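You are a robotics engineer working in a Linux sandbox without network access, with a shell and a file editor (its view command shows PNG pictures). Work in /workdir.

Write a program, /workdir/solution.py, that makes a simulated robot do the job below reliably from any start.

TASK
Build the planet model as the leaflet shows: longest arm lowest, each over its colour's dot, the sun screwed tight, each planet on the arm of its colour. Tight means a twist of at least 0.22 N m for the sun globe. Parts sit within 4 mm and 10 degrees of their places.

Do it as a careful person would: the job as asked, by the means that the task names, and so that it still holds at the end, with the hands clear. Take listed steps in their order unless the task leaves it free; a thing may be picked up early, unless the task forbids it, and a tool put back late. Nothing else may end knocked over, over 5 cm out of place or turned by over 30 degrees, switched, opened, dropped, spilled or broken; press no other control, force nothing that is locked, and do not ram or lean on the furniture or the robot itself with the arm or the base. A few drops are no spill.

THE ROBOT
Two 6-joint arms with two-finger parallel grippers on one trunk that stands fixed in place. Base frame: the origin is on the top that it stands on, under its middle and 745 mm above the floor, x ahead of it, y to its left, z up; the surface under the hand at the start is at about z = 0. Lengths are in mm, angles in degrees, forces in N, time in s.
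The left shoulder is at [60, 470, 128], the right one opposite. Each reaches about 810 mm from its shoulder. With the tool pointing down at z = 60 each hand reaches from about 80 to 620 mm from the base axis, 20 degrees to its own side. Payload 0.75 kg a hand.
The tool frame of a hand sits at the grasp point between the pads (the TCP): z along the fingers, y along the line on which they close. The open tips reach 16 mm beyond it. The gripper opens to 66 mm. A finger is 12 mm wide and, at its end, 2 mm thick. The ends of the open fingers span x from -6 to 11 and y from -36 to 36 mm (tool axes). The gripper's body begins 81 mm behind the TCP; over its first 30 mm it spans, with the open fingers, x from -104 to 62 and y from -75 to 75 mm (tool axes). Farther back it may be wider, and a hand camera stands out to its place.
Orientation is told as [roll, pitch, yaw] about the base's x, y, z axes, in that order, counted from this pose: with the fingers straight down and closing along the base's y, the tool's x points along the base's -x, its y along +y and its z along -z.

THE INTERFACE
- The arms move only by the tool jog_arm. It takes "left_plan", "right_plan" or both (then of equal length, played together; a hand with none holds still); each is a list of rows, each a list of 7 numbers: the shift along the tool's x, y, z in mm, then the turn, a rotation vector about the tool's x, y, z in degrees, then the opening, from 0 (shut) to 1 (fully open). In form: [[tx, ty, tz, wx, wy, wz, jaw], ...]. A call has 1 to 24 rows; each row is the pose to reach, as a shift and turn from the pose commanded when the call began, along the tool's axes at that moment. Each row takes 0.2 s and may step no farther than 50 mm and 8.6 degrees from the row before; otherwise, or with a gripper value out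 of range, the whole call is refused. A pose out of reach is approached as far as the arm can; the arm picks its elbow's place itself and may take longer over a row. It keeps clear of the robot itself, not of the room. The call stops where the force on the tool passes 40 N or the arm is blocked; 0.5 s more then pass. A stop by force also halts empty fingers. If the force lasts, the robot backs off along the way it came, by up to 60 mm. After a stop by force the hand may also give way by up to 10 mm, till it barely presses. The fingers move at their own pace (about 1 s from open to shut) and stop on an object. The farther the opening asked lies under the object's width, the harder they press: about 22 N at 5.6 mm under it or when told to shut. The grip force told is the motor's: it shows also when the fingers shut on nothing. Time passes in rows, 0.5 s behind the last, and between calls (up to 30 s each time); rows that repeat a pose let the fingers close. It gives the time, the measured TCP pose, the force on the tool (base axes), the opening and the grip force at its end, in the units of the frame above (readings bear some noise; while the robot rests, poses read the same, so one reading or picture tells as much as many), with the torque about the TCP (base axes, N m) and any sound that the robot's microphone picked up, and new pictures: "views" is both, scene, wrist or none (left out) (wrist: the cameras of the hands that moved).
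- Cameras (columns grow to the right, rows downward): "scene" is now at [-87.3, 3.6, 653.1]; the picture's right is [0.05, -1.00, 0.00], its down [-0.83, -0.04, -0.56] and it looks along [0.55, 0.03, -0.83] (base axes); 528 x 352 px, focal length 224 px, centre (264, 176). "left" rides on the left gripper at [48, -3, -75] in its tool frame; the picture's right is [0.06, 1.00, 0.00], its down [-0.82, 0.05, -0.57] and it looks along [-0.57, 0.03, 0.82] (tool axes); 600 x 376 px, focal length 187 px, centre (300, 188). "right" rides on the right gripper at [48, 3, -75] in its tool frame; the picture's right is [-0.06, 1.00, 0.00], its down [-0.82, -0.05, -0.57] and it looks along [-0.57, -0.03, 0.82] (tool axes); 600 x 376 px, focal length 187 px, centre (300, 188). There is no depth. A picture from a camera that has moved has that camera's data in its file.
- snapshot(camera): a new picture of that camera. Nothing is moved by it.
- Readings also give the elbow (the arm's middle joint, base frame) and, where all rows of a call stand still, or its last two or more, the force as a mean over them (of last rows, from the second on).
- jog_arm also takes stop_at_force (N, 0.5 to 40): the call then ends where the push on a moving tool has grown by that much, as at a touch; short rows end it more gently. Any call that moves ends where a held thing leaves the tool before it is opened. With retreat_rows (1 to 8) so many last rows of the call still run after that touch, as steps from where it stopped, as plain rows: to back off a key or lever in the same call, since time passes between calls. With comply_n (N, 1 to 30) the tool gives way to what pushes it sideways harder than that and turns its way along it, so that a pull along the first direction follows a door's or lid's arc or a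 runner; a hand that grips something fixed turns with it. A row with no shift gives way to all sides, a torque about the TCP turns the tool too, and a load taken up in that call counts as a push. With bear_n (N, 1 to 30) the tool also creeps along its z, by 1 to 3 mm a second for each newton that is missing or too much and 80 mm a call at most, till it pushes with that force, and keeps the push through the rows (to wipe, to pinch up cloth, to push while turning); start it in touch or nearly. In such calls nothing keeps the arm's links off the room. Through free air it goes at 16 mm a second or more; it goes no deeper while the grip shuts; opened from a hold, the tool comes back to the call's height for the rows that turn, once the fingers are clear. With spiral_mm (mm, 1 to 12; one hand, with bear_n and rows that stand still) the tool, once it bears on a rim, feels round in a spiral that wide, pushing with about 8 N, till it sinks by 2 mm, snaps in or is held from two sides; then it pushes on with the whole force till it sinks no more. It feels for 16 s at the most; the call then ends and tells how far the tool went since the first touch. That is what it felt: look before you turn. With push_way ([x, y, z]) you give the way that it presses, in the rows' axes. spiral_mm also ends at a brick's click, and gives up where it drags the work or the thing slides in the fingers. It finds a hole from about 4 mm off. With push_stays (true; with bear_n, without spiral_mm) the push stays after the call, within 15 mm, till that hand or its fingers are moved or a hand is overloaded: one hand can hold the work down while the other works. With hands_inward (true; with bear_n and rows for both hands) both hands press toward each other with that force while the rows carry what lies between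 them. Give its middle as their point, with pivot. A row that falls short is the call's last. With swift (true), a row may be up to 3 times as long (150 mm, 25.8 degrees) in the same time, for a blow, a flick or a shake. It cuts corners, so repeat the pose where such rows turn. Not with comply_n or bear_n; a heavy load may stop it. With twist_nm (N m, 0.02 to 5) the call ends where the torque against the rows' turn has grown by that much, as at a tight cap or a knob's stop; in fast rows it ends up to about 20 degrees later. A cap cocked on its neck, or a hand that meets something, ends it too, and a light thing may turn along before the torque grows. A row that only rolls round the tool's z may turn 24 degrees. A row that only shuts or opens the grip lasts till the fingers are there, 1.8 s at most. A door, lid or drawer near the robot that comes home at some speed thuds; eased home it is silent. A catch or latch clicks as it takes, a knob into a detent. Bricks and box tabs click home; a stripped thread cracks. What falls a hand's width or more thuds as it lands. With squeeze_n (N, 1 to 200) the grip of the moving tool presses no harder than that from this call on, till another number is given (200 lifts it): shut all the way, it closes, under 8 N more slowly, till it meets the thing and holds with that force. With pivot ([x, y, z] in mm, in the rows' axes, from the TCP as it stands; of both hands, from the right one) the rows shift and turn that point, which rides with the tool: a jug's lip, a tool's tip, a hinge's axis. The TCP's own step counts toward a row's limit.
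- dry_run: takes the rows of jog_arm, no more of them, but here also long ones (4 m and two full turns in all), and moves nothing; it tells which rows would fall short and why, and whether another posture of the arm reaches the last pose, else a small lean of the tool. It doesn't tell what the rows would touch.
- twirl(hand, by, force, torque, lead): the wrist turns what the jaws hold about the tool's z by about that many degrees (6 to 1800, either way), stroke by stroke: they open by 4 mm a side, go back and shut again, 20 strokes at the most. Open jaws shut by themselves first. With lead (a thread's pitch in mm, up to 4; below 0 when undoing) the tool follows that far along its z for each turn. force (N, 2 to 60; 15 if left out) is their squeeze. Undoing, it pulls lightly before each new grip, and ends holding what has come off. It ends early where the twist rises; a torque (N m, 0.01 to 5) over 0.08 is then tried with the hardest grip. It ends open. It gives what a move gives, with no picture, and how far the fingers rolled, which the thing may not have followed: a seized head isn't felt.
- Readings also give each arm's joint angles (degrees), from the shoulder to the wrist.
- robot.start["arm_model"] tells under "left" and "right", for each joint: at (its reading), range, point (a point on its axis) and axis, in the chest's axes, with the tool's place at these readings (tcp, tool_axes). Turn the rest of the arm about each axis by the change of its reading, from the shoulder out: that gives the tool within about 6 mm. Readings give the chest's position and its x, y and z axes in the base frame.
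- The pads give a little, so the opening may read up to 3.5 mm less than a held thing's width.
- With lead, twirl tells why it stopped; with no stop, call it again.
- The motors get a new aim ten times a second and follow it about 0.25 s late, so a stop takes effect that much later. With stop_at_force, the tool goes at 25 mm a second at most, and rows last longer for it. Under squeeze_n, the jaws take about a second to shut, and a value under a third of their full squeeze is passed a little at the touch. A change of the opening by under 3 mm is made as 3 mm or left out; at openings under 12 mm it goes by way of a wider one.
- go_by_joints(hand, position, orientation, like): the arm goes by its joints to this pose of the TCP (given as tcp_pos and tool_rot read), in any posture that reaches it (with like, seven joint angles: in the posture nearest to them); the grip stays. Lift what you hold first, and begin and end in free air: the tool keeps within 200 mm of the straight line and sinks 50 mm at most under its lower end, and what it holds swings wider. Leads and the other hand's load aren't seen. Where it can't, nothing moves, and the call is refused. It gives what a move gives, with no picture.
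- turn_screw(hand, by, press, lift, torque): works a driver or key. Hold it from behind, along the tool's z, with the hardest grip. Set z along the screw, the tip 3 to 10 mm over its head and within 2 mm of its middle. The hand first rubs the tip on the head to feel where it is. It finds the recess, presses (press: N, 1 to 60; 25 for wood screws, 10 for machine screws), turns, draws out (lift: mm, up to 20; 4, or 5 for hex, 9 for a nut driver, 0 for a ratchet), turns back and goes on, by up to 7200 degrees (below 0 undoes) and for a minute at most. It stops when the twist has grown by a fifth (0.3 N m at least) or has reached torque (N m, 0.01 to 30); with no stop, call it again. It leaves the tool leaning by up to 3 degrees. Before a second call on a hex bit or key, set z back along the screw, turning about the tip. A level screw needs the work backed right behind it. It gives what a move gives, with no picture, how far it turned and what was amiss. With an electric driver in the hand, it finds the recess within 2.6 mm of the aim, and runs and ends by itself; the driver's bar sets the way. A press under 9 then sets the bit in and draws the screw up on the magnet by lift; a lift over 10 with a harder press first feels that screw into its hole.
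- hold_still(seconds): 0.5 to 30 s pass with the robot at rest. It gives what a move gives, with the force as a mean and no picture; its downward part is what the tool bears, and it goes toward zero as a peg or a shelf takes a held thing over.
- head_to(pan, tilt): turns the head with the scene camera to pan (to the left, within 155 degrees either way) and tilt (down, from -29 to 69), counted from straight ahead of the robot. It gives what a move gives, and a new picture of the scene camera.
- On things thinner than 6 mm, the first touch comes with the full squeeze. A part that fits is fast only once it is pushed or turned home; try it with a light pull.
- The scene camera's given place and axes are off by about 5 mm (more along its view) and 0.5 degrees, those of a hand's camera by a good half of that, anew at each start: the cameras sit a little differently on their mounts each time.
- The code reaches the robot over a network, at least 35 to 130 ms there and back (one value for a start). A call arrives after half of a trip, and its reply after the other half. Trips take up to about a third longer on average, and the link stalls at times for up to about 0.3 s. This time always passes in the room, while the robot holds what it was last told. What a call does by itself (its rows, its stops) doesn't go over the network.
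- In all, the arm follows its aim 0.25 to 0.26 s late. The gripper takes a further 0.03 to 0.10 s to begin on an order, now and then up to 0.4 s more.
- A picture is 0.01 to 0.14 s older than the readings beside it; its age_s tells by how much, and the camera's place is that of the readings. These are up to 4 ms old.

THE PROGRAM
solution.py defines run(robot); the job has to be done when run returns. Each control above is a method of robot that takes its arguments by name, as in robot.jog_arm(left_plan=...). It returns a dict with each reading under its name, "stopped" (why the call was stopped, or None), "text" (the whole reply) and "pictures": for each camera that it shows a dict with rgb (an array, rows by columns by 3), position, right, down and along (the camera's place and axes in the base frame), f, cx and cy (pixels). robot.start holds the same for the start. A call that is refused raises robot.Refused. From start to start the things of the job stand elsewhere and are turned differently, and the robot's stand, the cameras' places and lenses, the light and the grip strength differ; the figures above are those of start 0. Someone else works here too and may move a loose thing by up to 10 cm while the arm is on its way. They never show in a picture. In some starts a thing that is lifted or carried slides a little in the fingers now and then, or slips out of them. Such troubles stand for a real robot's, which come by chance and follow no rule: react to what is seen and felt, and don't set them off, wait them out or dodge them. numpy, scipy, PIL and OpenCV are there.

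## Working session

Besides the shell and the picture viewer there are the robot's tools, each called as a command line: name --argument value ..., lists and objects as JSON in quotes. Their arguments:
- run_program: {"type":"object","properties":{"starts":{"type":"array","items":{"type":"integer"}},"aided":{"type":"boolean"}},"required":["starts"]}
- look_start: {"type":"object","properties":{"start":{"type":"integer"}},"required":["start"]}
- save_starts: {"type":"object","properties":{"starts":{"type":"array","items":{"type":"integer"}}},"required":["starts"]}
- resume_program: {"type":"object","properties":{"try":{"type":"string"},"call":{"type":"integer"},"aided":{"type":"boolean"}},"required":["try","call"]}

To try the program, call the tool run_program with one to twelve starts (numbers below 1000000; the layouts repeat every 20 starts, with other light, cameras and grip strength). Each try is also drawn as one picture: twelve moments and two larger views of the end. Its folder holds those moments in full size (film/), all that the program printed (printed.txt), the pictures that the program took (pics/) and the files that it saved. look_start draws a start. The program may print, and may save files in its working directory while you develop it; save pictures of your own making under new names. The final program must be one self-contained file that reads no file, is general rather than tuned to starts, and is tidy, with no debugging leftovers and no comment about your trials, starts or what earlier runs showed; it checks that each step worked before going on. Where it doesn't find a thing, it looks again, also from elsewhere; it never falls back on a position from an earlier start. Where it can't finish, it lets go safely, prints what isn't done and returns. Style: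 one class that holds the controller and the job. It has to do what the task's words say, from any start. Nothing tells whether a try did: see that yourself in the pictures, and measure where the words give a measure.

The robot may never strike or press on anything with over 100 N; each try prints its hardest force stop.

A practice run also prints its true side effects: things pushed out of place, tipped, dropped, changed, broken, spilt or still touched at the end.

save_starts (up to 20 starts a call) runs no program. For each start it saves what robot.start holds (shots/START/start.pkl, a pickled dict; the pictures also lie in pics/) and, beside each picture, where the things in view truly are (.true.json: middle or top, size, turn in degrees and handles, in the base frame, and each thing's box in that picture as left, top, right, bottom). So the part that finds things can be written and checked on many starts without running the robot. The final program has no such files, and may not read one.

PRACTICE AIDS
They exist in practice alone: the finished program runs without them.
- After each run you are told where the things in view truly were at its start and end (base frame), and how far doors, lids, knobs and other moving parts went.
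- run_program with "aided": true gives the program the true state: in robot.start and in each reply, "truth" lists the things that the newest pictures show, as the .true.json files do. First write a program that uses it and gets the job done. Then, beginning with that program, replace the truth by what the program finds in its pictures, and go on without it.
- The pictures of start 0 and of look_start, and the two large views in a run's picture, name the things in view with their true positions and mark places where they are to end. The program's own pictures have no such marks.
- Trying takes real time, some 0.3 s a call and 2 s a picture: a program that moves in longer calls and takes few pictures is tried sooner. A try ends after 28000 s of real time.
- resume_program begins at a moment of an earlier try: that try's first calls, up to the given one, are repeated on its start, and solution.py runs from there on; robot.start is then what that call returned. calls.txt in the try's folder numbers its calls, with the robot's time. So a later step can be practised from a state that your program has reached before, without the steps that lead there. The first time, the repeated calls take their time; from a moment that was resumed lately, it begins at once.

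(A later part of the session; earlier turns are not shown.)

```bash
cd /workdir && wc -l src/*.py && cat src/00_head.py src/10_motion.py
```

```text
   228 src/00_head.py
   267 src/10_motion.py
   239 src/20_camera.py
   268 src/30_parts.py
   224 src/40_plan.py
   256 src/50_job.py
    61 src/60_mount.py
   161 src/70_globes.py
    86 src/80_main.py
  1790 total
"""Builds the planet model: eight arms on the post, the sun on top, a planet on each arm.

Lengths are in mm and angles in degrees. Poses are 4 x 4 matrices.
"""
import re

import cv2
import numpy as np
from numpy.linalg import inv, norm
from scipy import ndimage
from scipy.optimize import least_squares
from scipy.spatial.transform import Rotation

UP = np.array([0.0, 0.0, 1.0])
JOINTS = [0, 1, 3, 4, 5, 6]
# how far each joint misses its aim when it is nudged
JOINT_SCATTER = np.array([0.06, 0.12, 0.15, 0.1, 0.12, 0.12])
SHOULDER = {"left": np.array([60.0, 470.0, 128.0]), "right": np.array([60.0, -470.0, 128.0])}
# within this distance of a shoulder or the mast, the hand may meet the robot's own body
NEAR_BODY = 215.0
# sections of a finger in the tool's axes: z, from x, to x, from y, to y (y from the pad outward)
FINGER = [(16, -2, 9, 0, 1.5), (-48, -26, 28, 2, 26), (-81, -21, 21, 2, 27)]
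# the outline of an open finger's end as the hand's camera sees it, and the x at which the pads grip best
FINGERTIP = np.array([[-8.4, 33, -24], [-1.65, 33, 16], [8.65, 33, 16], [14.55, 39.8, -8]])
FINGERTIPS, PAD_MIDDLE = np.array([FINGERTIP, FINGERTIP[::-1] * [1, -1, 1]]), 2.0
# the gripper as boxes (from, to) in the tool's axes, mirrored in y; the first four ride with the fingers
GRIPPER = np.array([
    [[-6, 0, 0], [11, 6, 16]], [[-11, 0, -16], [16, 12, 0]], [[-19, 0, -32], [22, 19, -16]], [[-26, 0, -81], [28, 27, -32]],
    [[-22, 0, -105], [22, 75, -81]], [[20, 0, -95], [62, 14, -72]], [[-110, 0, -135], [-20, 28, -90]],
    [[-42, 0, -240], [42, 42, -100]]], float)

DISC_RADIUS, DISC_TOP = 100.0, 18.0
HEX_TOP, POST_TOP = 102.0, 119.0
BOARD_TOP, HOLDER_TOP = 8.0, 22.0
DOT_RADIUS = 8.8
# colour: (direction on the disc, distance of the dot from the post, colour of the dot)
DOTS = {
    "purple": (0, 86, (60, 45, 120)), "teal": (180, 86, (55, 140, 135)),
    "yellow": (120, 86, (160, 140, 50)), "orange": (300, 86, (165, 95, 45)),
    "red": (60, 86, (150, 45, 35)), "blue": (240, 86, (35, 80, 150)),
    "white": (0, 62, (170, 165, 150)), "grey": (180, 62, (100, 95, 90)),
}

# colour: (distance from the hub to the cup, height of the cup's rim), lowest arm first
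ARMS = {"purple": (156, 94.8), "teal": (140, 83.6), "yellow": (124, 72.5), "orange": (108, 61.3),
        "red": (92, 50.2), "blue": (79, 39.0), "white": (66, 27.9), "grey": (53, 16.7)}
HUB_RADIUS, HUB_HEIGHT, HUB_FLATS, BORE_RADIUS, STACK_PITCH = 13.9, 11.0, 24.2, 7.08, 11.1
CUP_RADIUS, CUP_HEIGHT = 5.75, 14.0
# colour: radius
GLOBES = {"purple": 13.5, "teal": 14.0, "yellow": 16.4, "orange": 19.5, "red": 8.9, "blue": 11.45, "white": 10.9,
          "grey": 7.95, "sun": 24.0}
PEG_LENGTH, NECK_LENGTH, RING_RADIUS = 12.0, 14.0, 27.0
# the wrist's stroke in screwing, and the twist (N m) that the sun is tightened to
STROKE, TWIST = 280.0, 0.33
BASE, SUN = ("base", "dark"), ("globe", "sun")
PLANETS = [("globe", colour) for colour in reversed(ARMS)]
PARTS = [("arm", colour) for colour in ARMS] + [SUN] + PLANETS
# material: (hue, its spread, least saturation), with the disc's white dot as neutral
HUES = {"purple": (82, 11, 0.55), "teal": (178, 16, 0.35), "yellow": (-83.5, 5, 0.55), "orange": (-56, 8, 0.55),
        "red": (-11, 15, 0.5), "blue": (130, 16, 0.5), "brass": (-72, 17, 0.65), "sun": (-76, 7, 1.45),
        "green": (180, 40, 0.4)}
MARKINGS = {"red": ["white"], "blue": ["white", "green"]}


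def rot(vector):
    """Rotation matrix of a rotation vector."""
    return cv2.Rodrigues(np.radians(np.asarray(vector, float)))[0]


def rotvec(matrix):
    """Rotation vector of a rotation matrix."""
    m = matrix[:3, :3]
    v = np.array([m[2, 1] - m[1, 2], m[0, 2] - m[2, 0], m[1, 0] - m[0, 1]]) / 2
    if np.trace(m) < -0.9:
        return np.degrees(cv2.Rodrigues(np.ascontiguousarray(m))[0].ravel())
    return np.degrees(v * np.arctan2(norm(v), (np.trace(m) - 1) / 2) / max(norm(v), 1e-12))


def frame(place=(0, 0, 0), turn=(0, 0, 0)):
    """Pose from a place and a rotation vector or matrix."""
    pose = np.eye(4)
    pose[:3, :3] = rot(turn) if np.ndim(turn) == 1 else turn
    pose[:3, 3] = place
    return pose


def nudge(six):
    return frame(six[:3], six[3:6])


def apply(pose, points):
    return np.asarray(points, float) @ pose[:3, :3].T + pose[:3, 3]


def unit(vectors):
    vectors = np.asarray(vectors, float)
    return vectors / np.maximum(norm(vectors, axis=-1, keepdims=True), 1e-9)


def heading(angle):
    angle = np.radians(angle)
    return np.stack([np.cos(angle), np.sin(angle), 0 * angle], -1)


def azimuth(vector):
    return np.degrees(np.arctan2(vector[1], vector[0]))


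def wrap(angle):
    return (angle + 180) % 360 - 180


def tool_turn(direction, lean):
    """Fingers down, then tipped toward `direction` by `lean`; the hand's camera trails behind."""
    return rot([0, 0, direction]) @ rot([0, -lean, 0]) @ np.diag([-1.0, 1.0, -1.0])


def soft(value, width):
    """A smooth step from 0 to 1 at value 0."""
    return 0.5 + 0.5 * np.tanh(value / width)


def across(direction):
    """Two unit vectors at right angles to a direction, or to each of many."""
    first = unit(np.cross(direction, [0.36, 0.48, -0.8]) + 1e-7)
    return np.stack([first, unit(np.cross(direction, first))], -2)


def upright(axis):
    """The smallest turn that takes the vertical to this axis."""
    pivot = np.cross(UP, axis) + [1e-9, 0, 0]
    return rot(unit(pivot) * np.degrees(np.arctan2(norm(pivot), axis[2])))


def tilt(pose):
    return np.degrees(np.arccos(np.clip(pose[2, 2], -1, 1)))


def circle(radius, height=0.0, count=24):
    return heading(np.arange(count) * 360 / count) * radius + UP * height


def solids_of(part):
    """A part as convex solids (material, corners, radius of a ball); an earlier one hides a later one.

    A rim is a sharp edge on a hub's top, a far rim the one that shows through its bore.
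    An arm's origin is under its hub, with x toward its cup. A globe's is its centre, with its peg down.
    """
    kind, colour = part

    def rod(material, radius, low, high, x=0.0, count=24):
        return material, np.vstack([circle(radius, low, count), circle(radius, high, count)]) + [x, 0, 0], 0

    if kind == "base":
        return [("dot " + name, heading(angle) * distance + circle(DOT_RADIUS, DISC_TOP, 36), 0)
                for name, (angle, distance, _) in DOTS.items()]
    if kind == "arm":
        reach, height = ARMS[colour]
        bar = np.array([[x, y, z] for x in (10, reach + 3.7) for y in (-3.6, 3.6) for z in (0, 3)])
        bore = heading(np.arange(30, 360, 60.0)) * BORE_RADIUS
        return [("hole in " + colour, circle(3.2, height) + [reach, 0, 0], 0),
                rod(colour, CUP_RADIUS, height - CUP_HEIGHT, height, reach), rod("brass", 2, 3, height - 13, reach, 12),
                ("rim", bore + UP * HUB_HEIGHT, 0), ("far rim", bore, 0), ("rim", circle(HUB_RADIUS, HUB_HEIGHT, 36), 0),
                rod("brass", HUB_RADIUS, 0, HUB_HEIGHT, count=36), (colour, bar, 0)]
    radius = GLOBES[colour]
    ball = (colour, np.zeros((1, 3)), radius)
    if colour == "sun":
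        return [("brass", *ball[1:]), rod("brass", 10, -radius - NECK_LENGTH, 0)]
    tip = -radius - PEG_LENGTH
    peg = ("brass", np.vstack([circle(3, -radius), circle(3, tip + 1), circle(2.2, tip)]), 0)
    if colour != "yellow":
        return [ball, peg]
    dome = [circle(radius * np.cos(angle), radius * np.sin(angle), 36) for angle in np.radians(np.arange(3, 90, 8))]
    return [(colour, np.vstack(dome), 0), rod(None, RING_RADIUS, -0.8, 0.8, count=36), ball, peg]


def screens_of(part, pose):
    """A part's solids at a pose, as things that only hide others."""
    return [(None, apply(pose, corners), radius) for material, corners, radius in solids_of(part) if "rim" not in str(material)]


def spheres_of(part):
    """A part as rows of spheres (x, y, z, radius), in the same frame as its solids."""
    kind, colour = part
    if kind == "base":
        groups = [(np.linspace([0, 0, 25], [0, 0, 98], 10), 7), ([[0, 0, 108], [0, 0, POST_TOP - 4.5]], 4.5)]
    elif kind == "arm":
        reach, height = ARMS[colour]
        groups = [(circle(8.5, 5.5, 6), 5.5), (np.linspace([17, 0, 0.5], [reach, 0, 0.5], reach // 7), 3.5),
                  (np.linspace([reach, 0, 3], [reach, 0, height - 13], int(height // 7)), 3),
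                  ([[reach, 0, height - 9], [reach, 0, height - 5]], 6.5)]
    else:
        radius = GLOBES[colour]
        groups = [([[0, 0, 0]], radius), (-UP * np.array([[radius + 3], [radius + 9]]), 3)]
        groups += {"yellow": [(circle(RING_RADIUS - 2.5, 0, 24), 2.5)],
                   "sun": [(circle(6, 4 - radius - NECK_LENGTH, 8), 4)]}.get(colour, [])
    return np.vstack([np.c_[points, np.full(len(points), radius)] for points, radius in groups])


def placed(part, pose):
    spheres = spheres_of(part)
    return np.c_[apply(pose, spheres[:, :3]), spheres[:, 3]]


def lowest(part, pose):
    """Height of a part's lowest point."""
    return min(apply(pose, corners)[:, 2].min() - radius for _, corners, radius in solids_of(part))


def backed(tool, distance):
    return tool @ frame([0, 0, -distance])


def raised(pose, height):
    return frame(UP * height) @ pose


def name_of(part):
    return "the sun" if part == SUN else f"the {part[1]} {part[0]}"


class Trouble(Exception):
    """A step could not be done."""


class PlanetModelBuilder:
    """The controller of both arms and the job that it does."""

    def __init__(self, robot):
        self.robot = robot
        self.reading = robot.start
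        self.chain, self.mount, self.first_angles, self.errors, self.white = {}, {}, {}, {}, {}
        self.command, self.jaw, self.drag = {}, {}, {}
        self.base = None
        # loose parts in the room's frame, mounted parts in the base's frame, each hand's part in its tool's frame
        self.loose, self.mounted, self.held = {}, {}, {}
        self.holders, self.failed_grips, self.tight = [], [], False
        for hand in SHOULDER:
            model = robot.start["arm_model"][hand]
            chest = np.array([0.0, 0.0, SHOULDER[hand][2]])
            axes = unit(np.array(model["axis"])[JOINTS])
            left, _, right = np.linalg.svd(np.array(model["tool_axes"]).T)
            tool = frame(model["tcp"] + chest, left @ right)
            self.chain[hand] = (np.array(model["at"])[JOINTS], np.array(model["point"])[JOINTS] + chest,
                                axes, tool, np.array(model["range"])[JOINTS])
            self.mount[hand] = inv(tool) @ self.stated_camera(robot.start["pictures"][hand])
            # the joints' offsets (6), the arm's shift (3) and the camera's offset on its mount (6)
            self.errors[hand] = np.zeros(15)
            self.first_angles[hand] = self.command[hand] = self.joints(hand)
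            self.jaw[hand] = 1.0
            self.drag[hand] = np.zeros((2, 6))

    # ------------------------------------------------------------------ kinematics

    def forward(self, hand, angles, jacobian=False):
        """Tool pose as the robot reckons it and, if asked, its change per degree of each joint."""
        rest, points, axes, tool, _ = self.chain[hand]
        pose, lines = np.eye(4), []
        for point, axis, angle in zip(points, axes, angles - rest):
            lines.append((pose[:3, :3] @ point + pose[:3, 3], pose[:3, :3] @ axis))
            turn = rot(axis * angle)
            pose = pose @ frame(point - turn @ point, turn)
        pose = pose @ tool
        if not jacobian:
            return pose
        points, axes = np.array(lines).transpose(1, 0, 2)
        return pose, np.vstack([np.radians(np.cross(axes, pose[:3, 3] - points)).T, axes.T])

    def inverse(self, hand, pose, seed):
        """Joint angles near `seed` for which the robot reckons this pose; None if there are none."""
        angles = np.array(seed, float)
        for _ in range(25):
            now, jacobian = self.forward(hand, angles, True)
            error = np.r_[pose[:3, 3] - now[:3, 3], rotvec(pose[:3, :3] @ now[:3, :3].T)]
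            if abs(error).max() < 1e-3:
                return angles
            step = np.linalg.lstsq(jacobian, error, rcond=1e-6)[0]
            angles += step * min(1.0, 30 / abs(step).max())
        return None

    def true_pose(self, hand, angles, errors=None):
        """Where the tool truly is at these joint readings."""
        errors = self.errors[hand] if errors is None else errors
        return frame(errors[6:9]) @ self.forward(hand, angles + errors[:6])

    def true_angles(self, hand, pose, seed):
        """Joint readings near `seed` at which the tool truly has this pose, or None."""
        errors = self.errors[hand]
        angles = self.inverse(hand, frame(-errors[6:9]) @ pose, seed + errors[:6])
        return None if angles is None else angles - errors[:6]

    def posture(self, hand, pose, margin=6.0):
        """Joint readings for a true pose, elbow up and clear of the limits; None if it is out of reach."""
        wrist = pose[:3, 3] - 200 * pose[:3, 2] - SHOULDER[hand]
        if not (100 < norm(wrist[:2]) and norm(wrist) < 601 - 2 * margin):
            return None
        axes, limits = self.chain[hand][2], self.chain[hand][4]
        seed = np.array([azimuth(wrist) * axes[0, 2], 0, 90, 0, 80, 0])
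        straight, jacobian = self.forward(hand, seed, True)
        left = straight[:3, :3].T @ pose[:3, :3]
        seed[5] = np.degrees(np.arctan2(left[1, 0] - left[0, 1], left[0, 0] + left[1, 1])) * (jacobian[3:, 5] @ straight[:3, 2])
        angles = self.true_angles(hand, pose, seed)
        if angles is None:
            return None
        angles = wrap(angles)
        inside = (angles > limits[:, 0] + margin) & (angles < limits[:, 1] - margin)
        return angles if inside.all() and angles[4] > 12 and abs(angles[3]) < 75 else None

    def joints(self, hand):
        """Joint readings, refined by the finer reading of the tool's pose."""
        roll, pitch, yaw = self.reading[hand + "_tool_rot"]
        turn = rot([0, 0, yaw]) @ rot([0, pitch, 0]) @ rot([roll, 0, 0]) @ tool_turn(0, 0)
        coarse = np.array(self.reading[hand + "_joint angles"])[JOINTS]
        fine = self.inverse(hand, frame(self.reading[hand + "_tcp_pos"], turn), coarse)
        return coarse if fine is None else fine

    def tool(self, hand):
        return self.true_pose(hand, self.joints(hand))

    # ------------------------------------------------------------------ motion

    def dead_band(self, hand, angles):
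        """How far a joint's command must lead it to move it down (first row) or up (second row)."""
        pose, jacobian = self.forward(hand, angles, True)
        weight = -np.degrees(jacobian[2] + np.cross(jacobian[3:].T, np.radians(-120 * pose[:3, 2]))[:, 2]) / 1000
        low = [-0.19, min(-5.7 * weight[1], -0.5), -0.9, -0.12 - 5 * weight[3], -0.22, -0.2]
        high = [0.16, 0.35 - 1.35 * weight[1], 0.15, 0.14 - 5 * weight[3], 0.22, 0.18]
        return np.array([low, high]) + self.drag[hand]

    def send(self, hand, commands, look=False, **options):
        """Plays a list of joint commands as rows of jog_arm."""
        rows, last = [], self.command[hand]
        for angles in commands:
            step = inv(self.forward(hand, last)) @ self.forward(hand, angles)
            count = int(max(norm(step[:3, 3]) / 44, norm(rotvec(step)) / 7.8)) + 1
            rows += [last + (angles - last) * (i + 1) / count for i in range(count)]
            last = angles
        while rows:
            size = -(-len(rows) // -(-len(rows) // 22))
            batch, rows = rows[:size], rows[size:]
            origin = inv(self.forward(hand, self.command[hand]))
            steps = [origin @ self.forward(hand, angles) for angles in batch]
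            plan = [[*map(float, step[:3, 3]), *map(float, rotvec(step)), float(self.jaw[hand])] for step in steps]
            views = "wrist" if look and not rows else "none"
            self.reading = self.robot.jog_arm(**{hand + "_plan": plan}, views=views, **options)
            self.command[hand] = batch[-1]
            reason = self.reading["stopped"] or ("out of reach" in self.reading["text"] and "out of reach")
            if reason:
                self.take_command(hand)
                raise Trouble(f"the {hand} hand was stopped: {reason}")
        return self.view(hand) if look else None

    def take_command(self, hand):
        """Gives a hand an absolute order to stay where it is, so that its command is known exactly."""
        angles = self.joints(hand)
        angles = angles + self.dead_band(hand, angles).mean(0)
        pose = self.forward(hand, angles)
        turn = Rotation.from_matrix(pose[:3, :3] @ tool_turn(0, 0)).as_euler("xyz", degrees=True)
        try:
            self.reading = self.robot.go_by_joints(hand=hand, position=pose[:3, 3].tolist(), orientation=turn.tolist(),
                                                   like=np.insert(angles, 2, 0).tolist())
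        except self.robot.Refused as refusal:
            self.note("refused", refusal)
        self.command[hand] = angles

    def follow(self, hand, path, look=False, rest=0, **options):
        """Takes the joints along a path, leading each one by its friction in the way that it goes."""
        now = self.joints(hand)
        lead, commands = self.command[hand] - now, []
        for index, angles in enumerate(path):
            low, high = self.dead_band(hand, angles)
            change = angles - now
            moving = abs(change) > 0.015
            before, lead = lead, np.where(moving, np.where(change > 0, high, low), np.clip(lead, low + 0.05, high - 0.05))
            if index == 0 and abs(lead - before).max() > 0.7:
                commands += [now + before + (lead - before) * share for share in (0.45, 0.8)]
            now = np.where(moving, angles, now)
            commands.append(now + lead)
        return self.send(hand, commands + commands[-1:] * rest, look, **options)

    def swing(self, hand, start, goal):
        """A path of small steps that is straight in the joints' angles."""
        way = np.array([self.forward(hand, angles)[:3, 3] for angles in np.linspace(start, goal, 6)])
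        turn = norm(rotvec(inv(self.forward(hand, start)) @ self.forward(hand, goal)))
        count = int(max(norm(np.diff(way, axis=0), axis=1).sum() / 30, abs(goal - start).max() / 7, turn / 6.5)) + 1
        return list(np.linspace(start, goal, count + 1)[1:])

    def above(self, hand, angles, height):
        """Joint readings with the tool that much higher, drawn in or out as far as its reach demands."""
        pose = raised(self.true_pose(hand, angles), height)
        inward = unit((SHOULDER[hand] - pose[:3, 3]) * [1, 1, 0])
        for shift in (0, 15, -15, 30, -30, 50, -50, 75, 100, 130):
            found = self.posture(hand, frame(inward * shift) @ pose, 2.0)
            if found is not None and abs(found - angles).max() < 90:
                return found
        return angles

    def exit_from(self, hand, angles, level):
        """Waypoints from a pose up to a level and out of the robot's own way, where the hand can turn freely."""
        pose = self.true_pose(hand, angles)
        way = [angles, self.above(hand, angles, level - pose[2, 3]) if level > pose[2, 3] + 5 else angles]
        pose = self.true_pose(hand, way[-1])
        outward = (pose[:3, 3] - SHOULDER[hand]) * [1, 1, 0]
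        outside = self.posture(hand, frame(unit(outward) * (NEAR_BODY - norm(outward))) @ pose, 2.0) if norm(outward) < NEAR_BODY else None
        return way if outside is None else way + [outside]

    def travel(self, hand, pose, look=False):
        """Goes to a pose through free air, rising on the way as far as the things in the room demand."""
        goal, now = self.posture(hand, pose, 2.0), self.joints(hand)
        if goal is None:
            raise Trouble(f"the {hand} hand can't reach {np.round(pose[:3, 3])}")
        obstacles, best = self.obstacles(), (-np.inf, None)
        for level in (0, 130, 160, 190, 220, 250, 290):
            way = self.exit_from(hand, now, level) + self.exit_from(hand, goal, level)[::-1]
            legs = [self.swing(hand, start, end) for start, end in zip(way, way[1:])]
            room = min(self.room(hand, self.true_pose(hand, angles), obstacles) for angles in way[1:2] + sum(legs[1:-1], []))
            if room > best[0] + 2:
                best = (room, sum(legs, []))
            if room > 18:
                break
        path = [now]
        for angles in best[1]:
            path += [angles] if abs(angles - path[-1]).max() > 1e-6 else []
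        ending = [goal + (path[max(len(path) - 2, 0)] - goal) * share for share in (0.4, 0.1, 0)]
        return self.follow(hand, path[1:-1] + ending, look, rest=1)

    def glide(self, hand, pose, step=10.0, look=False, **options):
        """Goes to a pose in a straight line, `step` mm a row."""
        start, angles = self.tool(hand), self.joints(hand)
        shift, turn = pose[:3, 3] - start[:3, 3], rotvec(pose[:3, :3] @ start[:3, :3].T)
        count = int(max(norm(shift) / step, norm(turn) / min(6, step))) + 1
        shares = np.linspace(0, 1, count + 1)[1:]
        if norm(shift) / count > 3:
            shares = np.r_[shares[:-1], 1 - 0.4 / count, 1 - 0.12 / count, 1]
        path = []
        for share in shares:
            angles = self.true_angles(hand, frame(start[:3, 3] + shift * share, rot(turn * share) @ start[:3, :3]), angles)
            if angles is None:
                raise Trouble(f"the {hand} hand can't reach {np.round(pose[:3, 3])}")
            path.append(angles)
        return self.follow(hand, path, look, **options)

    def point_jacobian(self, hand, point):
        """Change of a point of the tool, and of the tool's turn, per degree of each joint."""
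        tool, jacobian = self.forward(hand, self.joints(hand) + self.errors[hand][:6], True)
        jacobian[:3] += np.radians(np.cross(jacobian[3:].T, tool[:3, :3] @ np.asarray(point, float))).T
        return jacobian

    def settle(self, hand, pose, point=(0, 0, 0), within=0.35, height=1.5, turn=1.0, tries=6):
        """Creeps until a point of the tool lies where `pose` puts it; returns what is left, level."""
        scale = np.array([1 / within, 1 / within, 1 / height, 1 / turn, 1 / turn, 1 / turn])
        for attempt in range(tries + 1):
            now, tool = self.joints(hand), self.tool(hand)
            error = np.r_[apply(pose, point) - apply(tool, point), rotvec(pose[:3, :3] @ tool[:3, :3].T)]
            if attempt == tries or max(norm((error * scale)[:2]), abs(error * scale)[2:].max()) < 1:
                break
            jacobian = self.point_jacobian(hand, point) * scale[:, None]
            best = (np.inf, None)
            for free in np.array(np.meshgrid(*[[False, True]] * 6)).reshape(6, -1).T[1:]:
                change = np.zeros(6)
                change[free] = np.linalg.lstsq(jacobian[:, free], error * scale, rcond=None)[0]
                scatter = (norm(jacobian, axis=0) * JOINT_SCATTER)[free]
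                cost = norm(jacobian @ change - error * scale) ** 2 + 0.4 * norm(scatter) ** 2
                best = min(best, (cost, change), key=lambda pair: pair[0])
            self.follow(hand, [now + best[1]])
            self.learn_drag(hand, now, best[1])
        return norm(error[:2])

    def learn_drag(self, hand, before, wanted):
        """Corrects the dead band by what a small free move of the joints fell short or overshot."""
        missed = wanted - (self.joints(hand) - before)
        for joint in np.nonzero(abs(wanted) > 0.015)[0]:
            side = int(wanted[joint] > 0)
            self.drag[hand][side, joint] += np.clip(0.25 * missed[joint], -0.06, 0.06)
        self.drag[hand] = np.clip(self.drag[hand], -0.3, 0.3)

    def sink(self, hand, depth, point=(0, 0, 0), step=1.0, **options):
        """Lowers a point of the tool by the shoulder alone, which leaves it in line; returns its height."""
        now, slope = self.joints(hand), self.point_jacobian(hand, point)[2, 1]
        count = int(abs(depth) / step) + 1
        self.follow(hand, [now - np.eye(6)[1] * depth / slope * share for share in np.linspace(0, 1, count + 1)[1:]], **options)
        return apply(self.tool(hand), point)[2]

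    def grip(self, hand, opening, look=False, **options):
        """Sets the fingers' opening in mm and returns what they reached."""
        self.jaw[hand] = float(np.clip(opening / 66, 0, 1))
        self.send(hand, [self.command[hand]] * 2, look, **options)
        return self.reading[hand + "_gripper_width"]

    def note(self, *words):
        pass

    def checkpoint(self, part):
        pass
```

```bash
cd /workdir && cat src/20_camera.py src/30_parts.py
```

```text
    # ------------------------------------------------------------------ cameras

    @staticmethod
    def stated_camera(picture):
        left, _, right = np.linalg.svd(np.array([picture["right"], picture["down"], picture["along"]]).T)
        return frame(picture["position"], left @ right)

    def view(self, camera):
        """The newest picture of a camera, with the joint readings that go with it."""
        picture = self.reading["pictures"][camera]
        view = {"camera": camera, "image": picture["rgb"].astype(np.float32), "f": picture["f"],
                "middle": np.array([picture["cx"], picture["cy"]]) - 0.5, "pose": self.stated_camera(picture)}
        if camera != "scene":
            view["angles"] = self.inverse(camera, view["pose"] @ inv(self.mount[camera]), self.joints(camera))
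            view["width"] = self.reading[camera + "_gripper_width"]
            self.place_view(view)
        return view

    def place_view(self, view):
        hand = view["camera"]
        view["tool"] = self.true_pose(hand, view["angles"])
        view["pose"] = view["tool"] @ self.mount[hand] @ nudge(self.errors[hand][9:])

    def look(self, camera):
        self.reading = {**self.reading, **self.robot.snapshot(camera=camera)}
        return self.view(camera)

    @staticmethod
    def project(view, points):
        local = (np.asarray(points) - view["pose"][:3, 3]) @ view["pose"][:3, :3]
        return local[..., :2] / np.maximum(local[..., 2:], 1.0) * view["f"] + view["middle"]

    @staticmethod
    def rays(view, pixels):
        flat = (np.asarray(pixels, float) - view["middle"]) / view["f"]
        return unit(np.concatenate([flat, np.ones(flat.shape[:-1] + (1,))], -1) @ view["pose"][:3, :3].T)

    def on_level(self, view, pixels, height):
        """Where the rays through these pixels meet a level plane."""
        rays, eye = self.rays(view, pixels), view["pose"][:3, 3]
        return eye + rays * (height - eye[2]) / np.minimum(rays[..., 2:], -0.02)

    @staticmethod
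    def sample(image, pixels):
        """Values of a picture at sub-pixel places; NaN outside it."""
        flat = pixels.reshape(-1, 2)[:, ::-1].T
        layers = image.reshape(image.shape[:2] + (-1,))
        values = [ndimage.map_coordinates(layers[..., i], flat, order=1, cval=np.nan) for i in range(layers.shape[2])]
        return np.stack(values, -1).reshape(pixels.shape[:-1] + image.shape[2:])

    # ------------------------------------------------------------------ the base

    @staticmethod
    def dot_places():
        return np.array([heading(angle) * radius + UP * DISC_TOP for angle, radius, _ in DOTS.values()])

    def search_base(self, view, near, span):
        """Rough pose of the base within `span` of a place, by its dark disc and its ring of dots."""
        cell, half = 2.0, span + 110
        grid = np.mgrid[-half:half:cell, -half:half:cell]
        points = np.stack([near[0] + grid[1], near[1] + grid[0], np.full_like(grid[0], DISC_TOP)], -1)
        plan = cv2.GaussianBlur(np.nan_to_num(self.sample(view["image"], self.project(view, points))), (0, 0), 1.2)
        red, blue, top = plan[..., 0], plan[..., 2], plan.max(2)
        navy = (blue > red * 1.15 + 1) & (top < 95) & (blue > 16)
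        wood = (red > blue * 1.2) & (top > 45)
        if navy.sum() < 500:
            return None
        radius = np.hypot(*np.mgrid[-55:56, -55:56]) * cell
        disc = cv2.filter2D(np.float32(navy - 1.5 * wood), -1, np.float32(radius < 97), borderType=0)
        disc += 2 * cv2.filter2D(np.float32(1.0 * wood - navy), -1, np.float32(radius > 101), borderType=0) * 0.5
        row, column = np.unravel_index(disc.argmax(), disc.shape)
        ground = np.median(plan[navy], 0)
        shade = plan / (plan.sum(2, keepdims=True) + 1e-3)
        bright = np.clip(norm(plan - ground, axis=2) / 40, 0, 1) * (top > 1.3 * ground.max())
        around = cv2.blur(np.float32(navy), (15, 15))
        maps = [np.pad(cv2.dilate(np.float32(bright * np.minimum(around * 3, 1) * np.exp(
            -(norm(shade - np.array(colour) / sum(colour), axis=2) / 0.1) ** 2)), np.ones((3, 3))), 60)
            for _, _, colour in DOTS.values()]
        best = (0, None)
        for angle in range(0, 360, 2):
            cells = np.round(self.dot_places() @ rot([0, 0, angle]).T / cell).astype(int)
            score = sum(m[row + y + 50:row + y + 71, column + x + 50:column + x + 71] for m, (x, y, _) in zip(maps, cells))
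            score = cv2.GaussianBlur(score, (0, 0), 1)
            if score.max() > best[0]:
                y, x = np.unravel_index(score.argmax(), score.shape)
                place = [near[0] - half + (column + x - 10) * cell, near[1] - half + (row + y - 10) * cell, 0]
                best = (score.max(), frame(place, [0, 0, angle]))
        return best[1] if best[0] > 1.5 else None

    def find_dots(self, view, base, reach):
        """Indices and exact pixels of the dots that show, searched within `reach` of where `base` puts them."""
        spokes = heading(np.arange(0, 360, 15.0))
        radii = np.arange(DOT_RADIUS - reach, DOT_RADIUS + reach, 0.25)
        basis, every = np.c_[spokes[:, :2], np.ones(len(spokes))], np.arange(len(spokes))
        indices, pixels = [], []
        for index, middle in enumerate(self.dot_places()):
            good = np.zeros(1)
            for _ in range(2):
                lines = self.sample(view["image"], self.project(view, apply(base, middle + radii[:, None] * spokes[:, None])))
                if np.isnan(lines).any():
                    good = np.zeros(1)
                    break
                inner = np.median(lines[:, :3].reshape(-1, 3), 0)
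                outer = np.median(lines[:, -8:-4].reshape(-1, 3), 0)
                share = (lines - outer) @ (inner - outer) / (norm(inner - outer) ** 2 + 1e-6)
                edge = np.argmax(share < 0.5, 1)
                good = (edge > 2) & (edge < len(radii) - 7) & (norm(inner - outer) > 20)
                edge = np.clip(edge, 1, len(radii) - 7)
                good &= norm(lines[every, edge + 6] - outer, axis=1) < 0.3 * norm(inner - outer)
                if good.sum() < 10:
                    break
                found = radii[edge] - 0.25 * (0.5 - share[every, edge]) / (share[every, edge - 1] - share[every, edge] + 1e-9)
                for _ in range(3):
                    circle = np.linalg.lstsq(basis[good], found[good], rcond=None)[0]
                    miss = abs(found - basis @ circle)
                    good &= miss < max(0.35, 2.5 * np.median(miss[good]))
                middle = middle + [circle[0], circle[1], 0]
            if good.sum() >= 14 and abs(circle[2] - DOT_RADIUS) < 0.9:
                indices.append(index)
                pixels.append(self.project(view, apply(base, middle)))
        return np.array(indices, int), np.array(pixels).reshape(-1, 2)

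    def sight_base(self, view, guess, tilt=0.02):
        """Fits the base to the dots in one picture; returns its pose there and the dots, or None."""
        pose = guess
        for reach in (7, 5, 4):
            indices, pixels = self.find_dots(view, pose, reach)
            if len(indices) < 3:
                return None
            dots = self.dot_places()[indices]

            def misses(six):
                seen = self.project(view, apply(guess @ nudge(six), dots)) - pixels
                return np.r_[seen.ravel(), six * [0.002, 0.002, tilt / 3, tilt, tilt, 0.002]]

            fit = least_squares(misses, np.zeros(6), loss="soft_l1", f_scale=0.2)
            pose = guess @ nudge(fit.x)
        good = norm(fit.fun[:-6].reshape(-1, 2), axis=1) < 0.5
        return (pose, indices[good], pixels[good]) if good.sum() >= 3 else None

    def find_fingertips(self, views):
        """Pixels of the open fingers' corners, which stand dark against all that passes behind them."""
        light = np.percentile([view["image"].mean(2) for view in views], 75, axis=0) ** 2
        view = {**views[0], "pose": self.mount[views[0]["camera"]]}
        points = np.linspace(FINGERTIPS[:, :-1], FINGERTIPS[:, 1:], 12)[2:-2]
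        normals = unit(np.diff(self.project(view, FINGERTIPS), axis=1))[..., ::-1] * [1, -1]
        normals *= np.sign((normals[0, 0] * (view["middle"] - self.project(view, FINGERTIP[0]))).sum())

        def pixels(guesses, places):
            return np.array([self.project({**view, "pose": view["pose"] @ frame(guess[:3], [0, 0, guess[3]])}, places)
                             for guess in guesses])

        def contrast(guesses, gap):
            lines = pixels(guesses, points)
            step = self.sample(light, lines + gap * normals) - self.sample(light, lines - gap * normals)
            return step.mean((1, 2, 3))

        guess = np.zeros(4)
        for gap, spread in ((5, 1.0), (2, 0.3), (1, 0.1)):
            guess = self.climb(lambda trials: contrast(trials, gap), guess, np.array([2.5, 2.5, 5, 1]) * spread)[0]
        return pixels([guess], FINGERTIPS)[0]

    def solve_calibration(self, hand, sightings, fingertips):
        """Fits the arm's errors and the base's places to the dots and fingertips as they were seen.

        Returns the cost, the errors and the base's last place.
        """
        guesses = {sighting["stand"]: sighting["base"] for sighting in sightings}
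        spread = np.r_[0.6, 0.6, 0.6, 3, 3, 3, 15, 15, 15, 3, 3, 4, 0.35, 0.35, 0.35, np.full(3 * len(guesses), 80)]
        first = self.forward(hand, self.first_angles[hand])

        def base_of(values, stand):
            x, y, yaw = values[15 + 3 * stand:][:3]
            return frame(guesses[stand][:3, 3] * [1, 1, 0] + [x, y, 0], [0, 0, azimuth(guesses[stand][:3, 0]) + yaw])

        def misses(values):
            out = [values / spread, (self.true_pose(hand, self.first_angles[hand], values) - first)[:3, 3] / 3]
            mount = self.mount[hand] @ nudge(values[9:15])
            out.append((self.project({**sightings[0], "pose": mount}, FINGERTIPS) - fingertips).ravel() / 0.4)
            for sighting in sightings:
                pose = self.true_pose(hand, sighting["angles"], values) @ mount
                dots = apply(base_of(values, sighting["stand"]), self.dot_places()[sighting["dots"]])
                out.append((self.project({**sighting, "pose": pose}, dots) - sighting["pixels"]).ravel() / 0.2)
            return np.concatenate(out)

        start = np.r_[self.errors[hand], np.zeros(3 * len(guesses))]
        fit = least_squares(misses, least_squares(misses, start, x_scale=spread, max_nfev=6).x,
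                            loss="soft_l1", f_scale=2.0, x_scale=spread, max_nfev=8)
        return 2 * fit.cost, fit.x[:15], base_of(fit.x, sightings[-1]["stand"])

    def park(self, hand):
        self.travel(hand, frame([330, np.sign(SHOULDER[hand][1]) * 420, 290], tool_turn(0, 0)))

    def calibrate(self, hand, fingertips):
        """Looks at the base from several sides and postures to learn where the hand and its camera truly are."""
        sightings, cost = [], 0.0
        # turn of the view, its slant from the vertical, its distance, and the sideways tip of the hand
        for turn, slant, distance, tip in ((0, 30, 330, 0), (-55, 25, 300, 10), (-100, 15, 270, -8), (-30, 45, 330, -15),
                                           (0, 15, 260, 0), (35, 45, 330, 15), (100, 15, 270, 8), (55, 25, 300, -10)):
            middle = self.base[:3, 3]
            direction = azimuth(middle - SHOULDER[hand]) + turn
            eye = middle + distance * (UP * np.cos(np.radians(slant)) - heading(direction) * np.sin(np.radians(slant)))
            for back in range(0, 200, 20):
                place = eye - back * unit((middle - SHOULDER[hand]) * [1, 1, 0])
                sight = unit(middle - place)
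                side = unit(np.cross(sight, heading(direction)))
                aim = frame(place, np.c_[-side, np.cross(sight, -side), sight]) @ frame(turn=[-18, 0, 0])
                pose = aim @ frame(turn=[0, 0, tip]) @ inv(self.mount[hand])
                if self.posture(hand, pose) is not None:
                    break
            else:
                continue
            view = self.travel(hand, pose, look=True)
            sightings, cost = self.add_sighting(view, sightings, cost, fingertips)
        if len(sightings) < 4:
            raise Trouble(f"the {hand} camera doesn't see the base")
        self.white[hand] = np.nanmedian([sighting["white"] for sighting in sightings], 0)

    def add_sighting(self, view, sightings, cost, fingertips):
        """Takes a picture of the base into the calibration, allowing that the base may have been moved."""
        hand, rough = view["camera"], self.search_base(view, self.base[:3, 3], 140)
        seen = None if rough is None else self.sight_base(view, rough)
        if not seen or len(seen[1]) < 4:
            self.note("no sighting", hand)
            return sightings, cost
        colours = dict(zip(seen[1], self.sample(cv2.blur(view["image"], (3, 3)), seen[2])))
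        new = {**view, "image": None, "base": seen[0], "dots": seen[1], "pixels": seen[2],
               "white": colours.get(list(DOTS).index("white"), np.full(3, np.nan))}
        stand = sightings[-1]["stand"] if sightings else 0
        choices = [sightings + [{**new, "stand": stand}]]
        fits = [self.solve_calibration(hand, choices[0], fingertips)]
        if sightings and fits[0][0] > cost + 80:
            choices.append(sightings + [{**new, "stand": stand + 1}])
            fits.append(self.solve_calibration(hand, choices[1], fingertips))
        pick = int(len(fits) > 1 and fits[1][0] < fits[0][0] - 60)
        cost, self.errors[hand], self.base = fits[pick]
        self.note("sighting", hand, len(seen[1]), [round(fit[0]) for fit in fits], self.base[:2, 3], self.errors[hand])
        return choices[pick], cost

    # ------------------------------------------------------------------ finding the parts

    def prepare(self, view):
        """Adds to a hand's picture its colour measures and the mask of what the fingers leave free."""
        if "free" in view:
            return
        light = (cv2.GaussianBlur(view["image"], (0, 0), 0.5) + 6) / np.float32(self.white[view["camera"]] + 6)
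        logs = np.log(light)
        view["measures"] = logs.mean(2), logs[..., 0] - logs[..., 1], logs[..., 2] - logs[..., 1]
        # contrasts as the eye sees them, to choose an edge, and in linear light, to place it
        opponents = np.float32([[1, 0.5, 0.2], [-1, 0.5, 0.2], [0, -1, 0.2]])
        linear = cv2.GaussianBlur((view["image"] / np.float32(self.white[view["camera"]])) ** 2, (0, 0), 0.5)
        view["contrasts"] = np.dstack([light @ opponents, linear @ opponents])
        view["tones"], (view["free"], view["plain"]) = {}, np.ones((2, *light.shape[:2]), np.float32)
        for side in (-1, 1):
            for piece in (FINGER[:2], FINGER[1:]):
                corners = [[x, side * (view["width"] / 2 + y), z] for z, *spans in piece for x in spans[:2] for y in spans[2:]]
< truncated lines 257-283 >
...v2.MORPH_ELLIPSE, (9, 9)))
                tone = soft(around - bright - 0.55, 0.15) * soft(around + 1.0, 0.15) * soft(cv2.blur(red - blue, (11, 11)) - 0.2, 0.08)
            else:
                paler = blue - 0.35 * bright
                wood = np.float32((abs(paler + 0.16) < 0.13) & (bright > -0.9) & (red > 0.03) & (red < 0.25))
                paler -= (cv2.blur(paler * wood, (41, 41)) - 0.16 * 0.05) / (cv2.blur(wood, (41, 41)) + 0.05)
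                tone = soft(0.19 - strength, 0.04) * (soft(bright + 0.5, 0.12) * soft(paler - 0.07, 0.03) if material == "white"
                                                      else soft(-0.3 - bright, 0.1) * soft(bright + 1.6, 0.2) * soft(paler - 0.2, 0.06))
            view["tones"][material] = np.float32(tone)
        return view["tones"][material]

    def probe(self, view, material, points):
        """How well the picture suits a material at these points of the room, and whether it shows them."""
        tone = self.tone(view, material)
        pixels = np.nan_to_num(self.project(view, points))
        column, row = (np.clip(pixels[..., i] + 0.5, 0, tone.shape[1 - i] - 1).astype(int) for i in (0, 1))
        return tone[row, column], view["free"][row, column] * view["plain"][row, column]

    def evidence(self, views, groups):
        """Mean support for each of many guesses; a group is (material, points by guess, weight)."""
        score = 0.0
        for material, points, weight in groups:
            total = count = 0.0
            for view in views:
                places = points(view) if callable(points) else points
                tone, shown = self.probe(view, material, places)
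                shown = shown * np.minimum(260 / norm(places[:, :1] - view["pose"][:3, 3], axis=2), 1.3) ** 3
                total, count = total + (tone * shown).mean(1), count + shown.mean(1)
            score = score + weight * total / (count + 0.12)
        return score

    def ball_evidence(self, views, material, radius, centres, inner=(0.45, 0.78)):
        def rings(shares):
            flat = np.vstack([circle(share * radius, 0, 8) for share in shares])[:, :2]
            return lambda view: centres[:, None] + flat @ across(centres - view["pose"][:3, 3])

        return self.evidence(views, [(material, rings(inner), 1.0), (material, rings([1.15 + 2 / radius]), -1.0)])

    def arm_evidence(self, views, colour, turns, middles):
        """Support for an arm with these turns and these middles of its hub."""
        reach, height = ARMS[colour]
        line = np.linspace([19, 0, 2], [reach - 4, 0, 2], 9)
        cup = [[reach, 0, height - 3], [reach, 0, height - 10]]
        hub = np.vstack([circle(10.5, HUB_HEIGHT - 1, 7), circle(10.5, 4, 3)])
        beside = np.vstack([line[1::2] + [0, 9, 5], line[1::2] - [0, 9, -5], [[reach + 13, 0, 2]]])
        groups = [(colour, line, 0.45), (colour, cup, 0.2), ("brass", hub, 0.35), (colour, beside, -0.3),
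                  ("brass", circle(22, 5, 8)[1:], -0.2)]
        return self.evidence(views, [(material, middles[:, None] + (np.array(points) - UP * HUB_HEIGHT / 2) @ turns.transpose(0, 2, 1), weight)
                                     for material, points, weight in groups])

    def peaks(self, views, material, radius, heights, near, count):
        """The likeliest centres of round things of a material, near a place or on the whole table."""
        (x0, y0), (x1, y1) = ((50, -640), (570, 640)) if near is None else (near[:2] - 25, near[:2] + 25)
        grid = np.stack(np.meshgrid(np.arange(x0, x1, 4.0), np.arange(y0, y1, 4.0), heights), -1).reshape(-1, 3)
        grid[:, 2] += DISC_TOP * self.on_disc(grid)
        grid = grid[self.evidence(views, [(material, grid[:, None] + circle(0.7 * radius, 0, 2), 1.0)]) > 0.2]
        scores, found = self.ball_evidence(views, material, radius, grid), []
        while len(found) < count and len(grid) and scores.max() > 0.1:
            found.append(grid[scores.argmax()])
            far = norm(grid[:, :2] - found[-1][:2], axis=1) > 1.5 * radius
            grid, scores = grid[far], scores[far]
        return found

    @staticmethod
    def climb(score, start, spread, rounds=5):
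        """Improves a guess by random trials that close in on it; returns it with its score."""
        random, best = np.random.default_rng(0), np.array(start, float)
        for index in range(rounds):
            trials = best + random.normal(size=(160, len(best))) * spread * 0.65 ** index
            trials[0] = best
            best = trials[np.argsort(-score(trials))[:6]].mean(0)
        return best, float(score(best[None])[0])

    def search_arm(self, views, colour, hubs):
        """Rough pose and score of an arm whose hub is at one of these places, lying flat, aslant or on its side."""
        def score(guesses):
            turns = Rotation.from_euler("ZYX", guesses[:, 3:], degrees=True).as_matrix()
            aslant = np.minimum(abs(guesses[:, 4]) + abs(guesses[:, 5]), 20)
            return self.arm_evidence(views, colour, turns, guesses[:, :3]) - 0.002 * aslant

        lies = [(z, pitch, 0) for z in (6, 13.5) for pitch in (-20, -10, 0, 10, 20)] + [(z, 0, roll) for z in (14, 22) for roll in (-90, 90)]
        guesses = np.array([[*hub[:2], z, yaw, pitch, roll] for hub in hubs for z, pitch, roll in lies for yaw in range(0, 360, 3)])
        if not len(guesses):
            return None, 0.0
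        scores, results = score(guesses), []
        for _ in range(4):
            guess = guesses[scores.argmax()]
            results.append(self.climb(score, guess, [2, 2, 2.5, 1.5, 3, 4]))
            scores[(norm(guesses[:, :2] - guess[:2], axis=1) < 10) & (abs(wrap(guesses[:, 3] - guess[3])) < 10)
                   & (guesses[:, 5] == guess[5])] = -1
        best, value = max(results, key=lambda result: result[1])
        return frame(best[:3], Rotation.from_euler("ZYX", best[3:], degrees=True).as_matrix()) @ frame(-UP * HUB_HEIGHT / 2), value

    def search_ball(self, views, colour, near=None):
        """Rough centre and score of a globe."""
        radius = GLOBES[colour]
        centres = self.peaks(views, colour, radius, radius + np.array([0, 4, 8, 12, 17, 22]), near, 4)
        results = [self.climb(lambda trials: self.ball_evidence(views, colour, radius, trials), centre, [2, 2, 2.5]) for centre in centres]
        return max(results, key=lambda result: result[1], default=(None, 0.0))

    def search_peg(self, views, colour, centre, expected=UP, floor=-2.0):
        """The axis of a globe, from its peg to its top, and how clearly the peg shows."""
        radius = GLOBES[colour]
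        material, length = ("sun", NECK_LENGTH) if colour == "sun" else ("brass", PEG_LENGTH)
        index = np.arange(3000)
        rise = 1 - (2 * index + 1) / len(index)
        axes = np.vstack([expected, heading(index * 137.508) * np.sqrt(1 - rise ** 2)[:, None] + UP * rise[:, None]])
        axes = axes[centre[2] - axes[:, 2] * (radius + length) > floor]
        points = centre - axes[:, None] * (radius + np.array([2.5, 5, 7.5, length - 2, length + 4]))[:, None]
        score = np.zeros(len(axes))
        for view in views:
            sight = centre - view["pose"][:3, 3]
            depth = (points - centre) @ unit(sight)
            aside = norm(points - centre - depth[..., None] * unit(sight), axis=2) * norm(sight) / (norm(sight) + depth)
            open_view = (aside > radius + 1) | ((depth < 0) & (colour not in ("sun", "yellow", "orange")))
            tone, shown = self.probe(view, material, points)
            score += (open_view * shown * (tone - [0.3, 0.3, 0.3, 0.3, 0])) @ [1, 1, 1, 1, -1] * min(200 / norm(sight), 1.3) ** 2
        best = np.argmax(score + 0.6 * axes @ expected)
        return axes[best], score[best]

    def outline(self, view, solids, pose):
        """Points on the visible outline of each solid, with the outward directions in the picture."""
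        eye, hulls = apply(inv(pose), view["pose"][:3, 3]), []
        for material, corners, radius in solids:
            inner = material in ("rim", "far rim") or str(material).startswith("hole in")
            if inner and (norm(eye - corners[0]) > 230 or (eye - corners[0])[2] < 0.5 * norm(eye - corners[0])):
                continue
            if radius:
                share = (radius / norm(corners[0] - eye)) ** 2
                corners = corners[0] + (eye - corners[0]) * share + circle(radius * np.sqrt(abs(1 - share)), 0, 48)[:, :2] @ across(corners[0] - eye)
            if apply(inv(view["pose"]) @ pose, corners)[:, 2].min() < 25:
                continue
            pixels = self.project(view, apply(pose, corners))
            order = cv2.convexHull(np.float32(pixels), returnPoints=False).ravel()
            corners, pixels = corners[np.r_[order, order[0]]], pixels[np.r_[order, order[0]]]
            normals = unit(np.diff(pixels, axis=0))[:, ::-1] * [1, -1]
            run = np.r_[0, np.cumsum(norm(np.diff(pixels, axis=0), axis=1))]
            at = np.interp(np.arange(0.7, run[-1], 1.5), run, np.arange(len(run)))
            side = at.astype(int)
            points = corners[side] + (corners[side + 1] - corners[side]) * (at - side)[:, None]
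            seen, shown = self.project(view, apply(pose, points)), np.ones(len(points), bool)
            outside = [(seen @ outward.T - (places * outward).sum(1)).max(1) for places, outward in hulls]
            if material == "far rim":
                shown = outside[-1] < -2.5
            else:
                shown = np.all([shown] + [distance > 1.2 for distance in outside], 0)
                hulls.append((pixels[:-1], normals))
            if material and shown.any():
                yield material, points[shown], normals[side][shown]

    def find_edges(self, view, material, pixels, normals, reach):
        """How far outward from each pixel the material's edge lies, how sure that is, and whether it is in view."""
        steps = np.arange(-reach - 1.5, reach + 1.6, 0.5)
        lines = pixels[:, None] + steps[:, None] * normals[:, None]
        rim = material in ("rim", "far rim")
        tone, colour = self.sample(self.tone(view, "brass" if rim else material), lines), self.sample(view["contrasts"], lines)
        change = np.nan_to_num(colour[:, 3:-1] - colour[:, 1:-3])
        slope, linear = norm(change[..., :3], axis=2), norm(change[..., 3:], axis=2)
        fall = np.nan_to_num(np.maximum(tone[:, :-6], tone[:, 6:]) if rim else tone[:, :-6] - tone[:, 6:])
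        peak = (slope[:, 1:-1] >= slope[:, :-2]) & (slope[:, 1:-1] >= slope[:, 2:])
        faint = np.clip(np.nan_to_num(colour[..., 2]).mean(1, keepdims=True) / 3, 0.025, 0.06)
        sure = peak * np.minimum(slope[:, 1:-1] / faint, 1) * np.clip(fall / 0.35, 0, 1)
        best, every = (sure * np.sqrt(slope[:, 1:-1]) * np.exp(-0.5 * (steps[3:-3] / reach) ** 2)).argmax(1), np.arange(len(pixels))
        top = np.clip(best + (linear[every, best + 2] > linear[every, best + 1]) - (linear[every, best] > linear[every, best + 1]), 0, len(steps) - 7)
        before, here, after = (linear[every, top + i] for i in range(3))
        offsets = steps[3:-3][top] + np.clip(0.25 * (before - after) / (before - 2 * here + after - 1e-9), -0.35, 0.35)
        shown = self.sample(view["free"], pixels) > 0.9
        return offsets, sure[every, best] * shown, shown

    def fit(self, views, solids, pose, spread, reaches=(3.0, 2.0, 1.5, 1.5), axes=None):
        """Fits a part's outline to the edges in the pictures; returns its pose and the share of the outline found.

        `spread` is how far it may shift along and turn about its own axes, or those of the pose `axes`.
        """
        turn = np.kron(np.eye(2), np.eye(3) if axes is None else pose[:3, :3].T @ axes[:3, :3])
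        six, stiff, support = np.zeros(6), turn @ np.diag(1 / np.array(spread, float) ** 2) @ turn.T, 0.0
        for reach in reaches:
            rows = []
            for view in views:
                for material, points, normals in self.outline(view, solids, pose @ nudge(six)):
                    pixels = self.project(view, apply(pose @ nudge(six), points))
                    slopes = [((self.project(view, apply(pose @ nudge(six + step), points)) - pixels) * normals).sum(1) / 0.05
                              for step in np.eye(6) * 0.05]
                    offsets, sure, shown = self.find_edges(view, material, pixels, normals, reach)
                    rows.append(np.c_[np.array(slopes).T, offsets, sure * min(1, 6 / np.sqrt(shown.sum() + 1)), sure, shown])
            if not rows:
                break
            rows, step = np.vstack(rows), np.zeros(6)
            slopes, offsets, weights, sure, shown = rows[:, :6], *rows[:, 6:].T
            for _ in range(6):
                trust = weights / (1 + ((offsets - slopes @ step) / (0.25 * reach)) ** 2) / 0.7 ** 2
                step = np.linalg.solve(slopes.T @ (slopes * trust[:, None]) + stiff, slopes.T @ (trust * offsets) - stiff @ six)
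            six += step
            support = ((abs(offsets - slopes @ step) < 1) & (sure > 0.3)).sum() / (shown.sum() + 10)
        return pose @ nudge(six), support

    def locate(self, part, views, near=None):
        """Pose of a loose part in these pictures, near a place or anywhere on the table; None if it doesn't show."""
        kind, colour = part
        solids = solids_of(part)
        if kind == "arm":
            pose, score = self.search_arm(views, colour, self.peaks(views, "brass", HUB_RADIUS, [8, 16], near, 14 if near is None else 2))
            if score < 0.45:
                return None
            pose, support = self.fit(views, solids, pose, [3, 3, 3, 5, 5, 3])
        else:
            centre, score = self.search_ball(views, colour, near)
            if score < 0.45:
                return None
            pose, support = self.fit(views, solids if colour == "yellow" else solids[:1], frame(centre), [3, 3, 3, 0.01, 0.01, 0.01])
            axis, clear = self.search_peg(views, colour, pose[:3, 3])
            self.note("peg", colour, axis, clear, pose[2, 3] - GLOBES[colour])
            if axis[2] < 0.87 and pose[2, 3] - GLOBES[colour] < 17 + DISC_TOP * self.on_disc(pose[:3, 3]):
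                pose, support = self.fit(views, solids, frame(pose[:3, 3], upright(axis)), [2, 2, 2, 6, 6, 0.01])
        self.note("located", part, score, support, pose[:3, 3], tilt(pose))
        return pose if support > 0.3 else None

    def on_disc(self, points):
        return norm(points[..., :2] - self.base[:2, 3], axis=-1) < DISC_RADIUS

    def find_holders(self, views):
        """The empty holders on the globes' board, by their dark holes."""
        found = self.peaks(views, "hole", 3.3, [HOLDER_TOP], None, 12)
        found = [self.climb(lambda trials: self.ball_evidence(views, "hole", 3.3, trials, (0.1, 0.4)), place, [2, 2, 1.5]) for place in found]
        return [place for place, score in found if score > 0.5 and abs(place[2] - HOLDER_TOP) < 4 and place[0] < 500]
```

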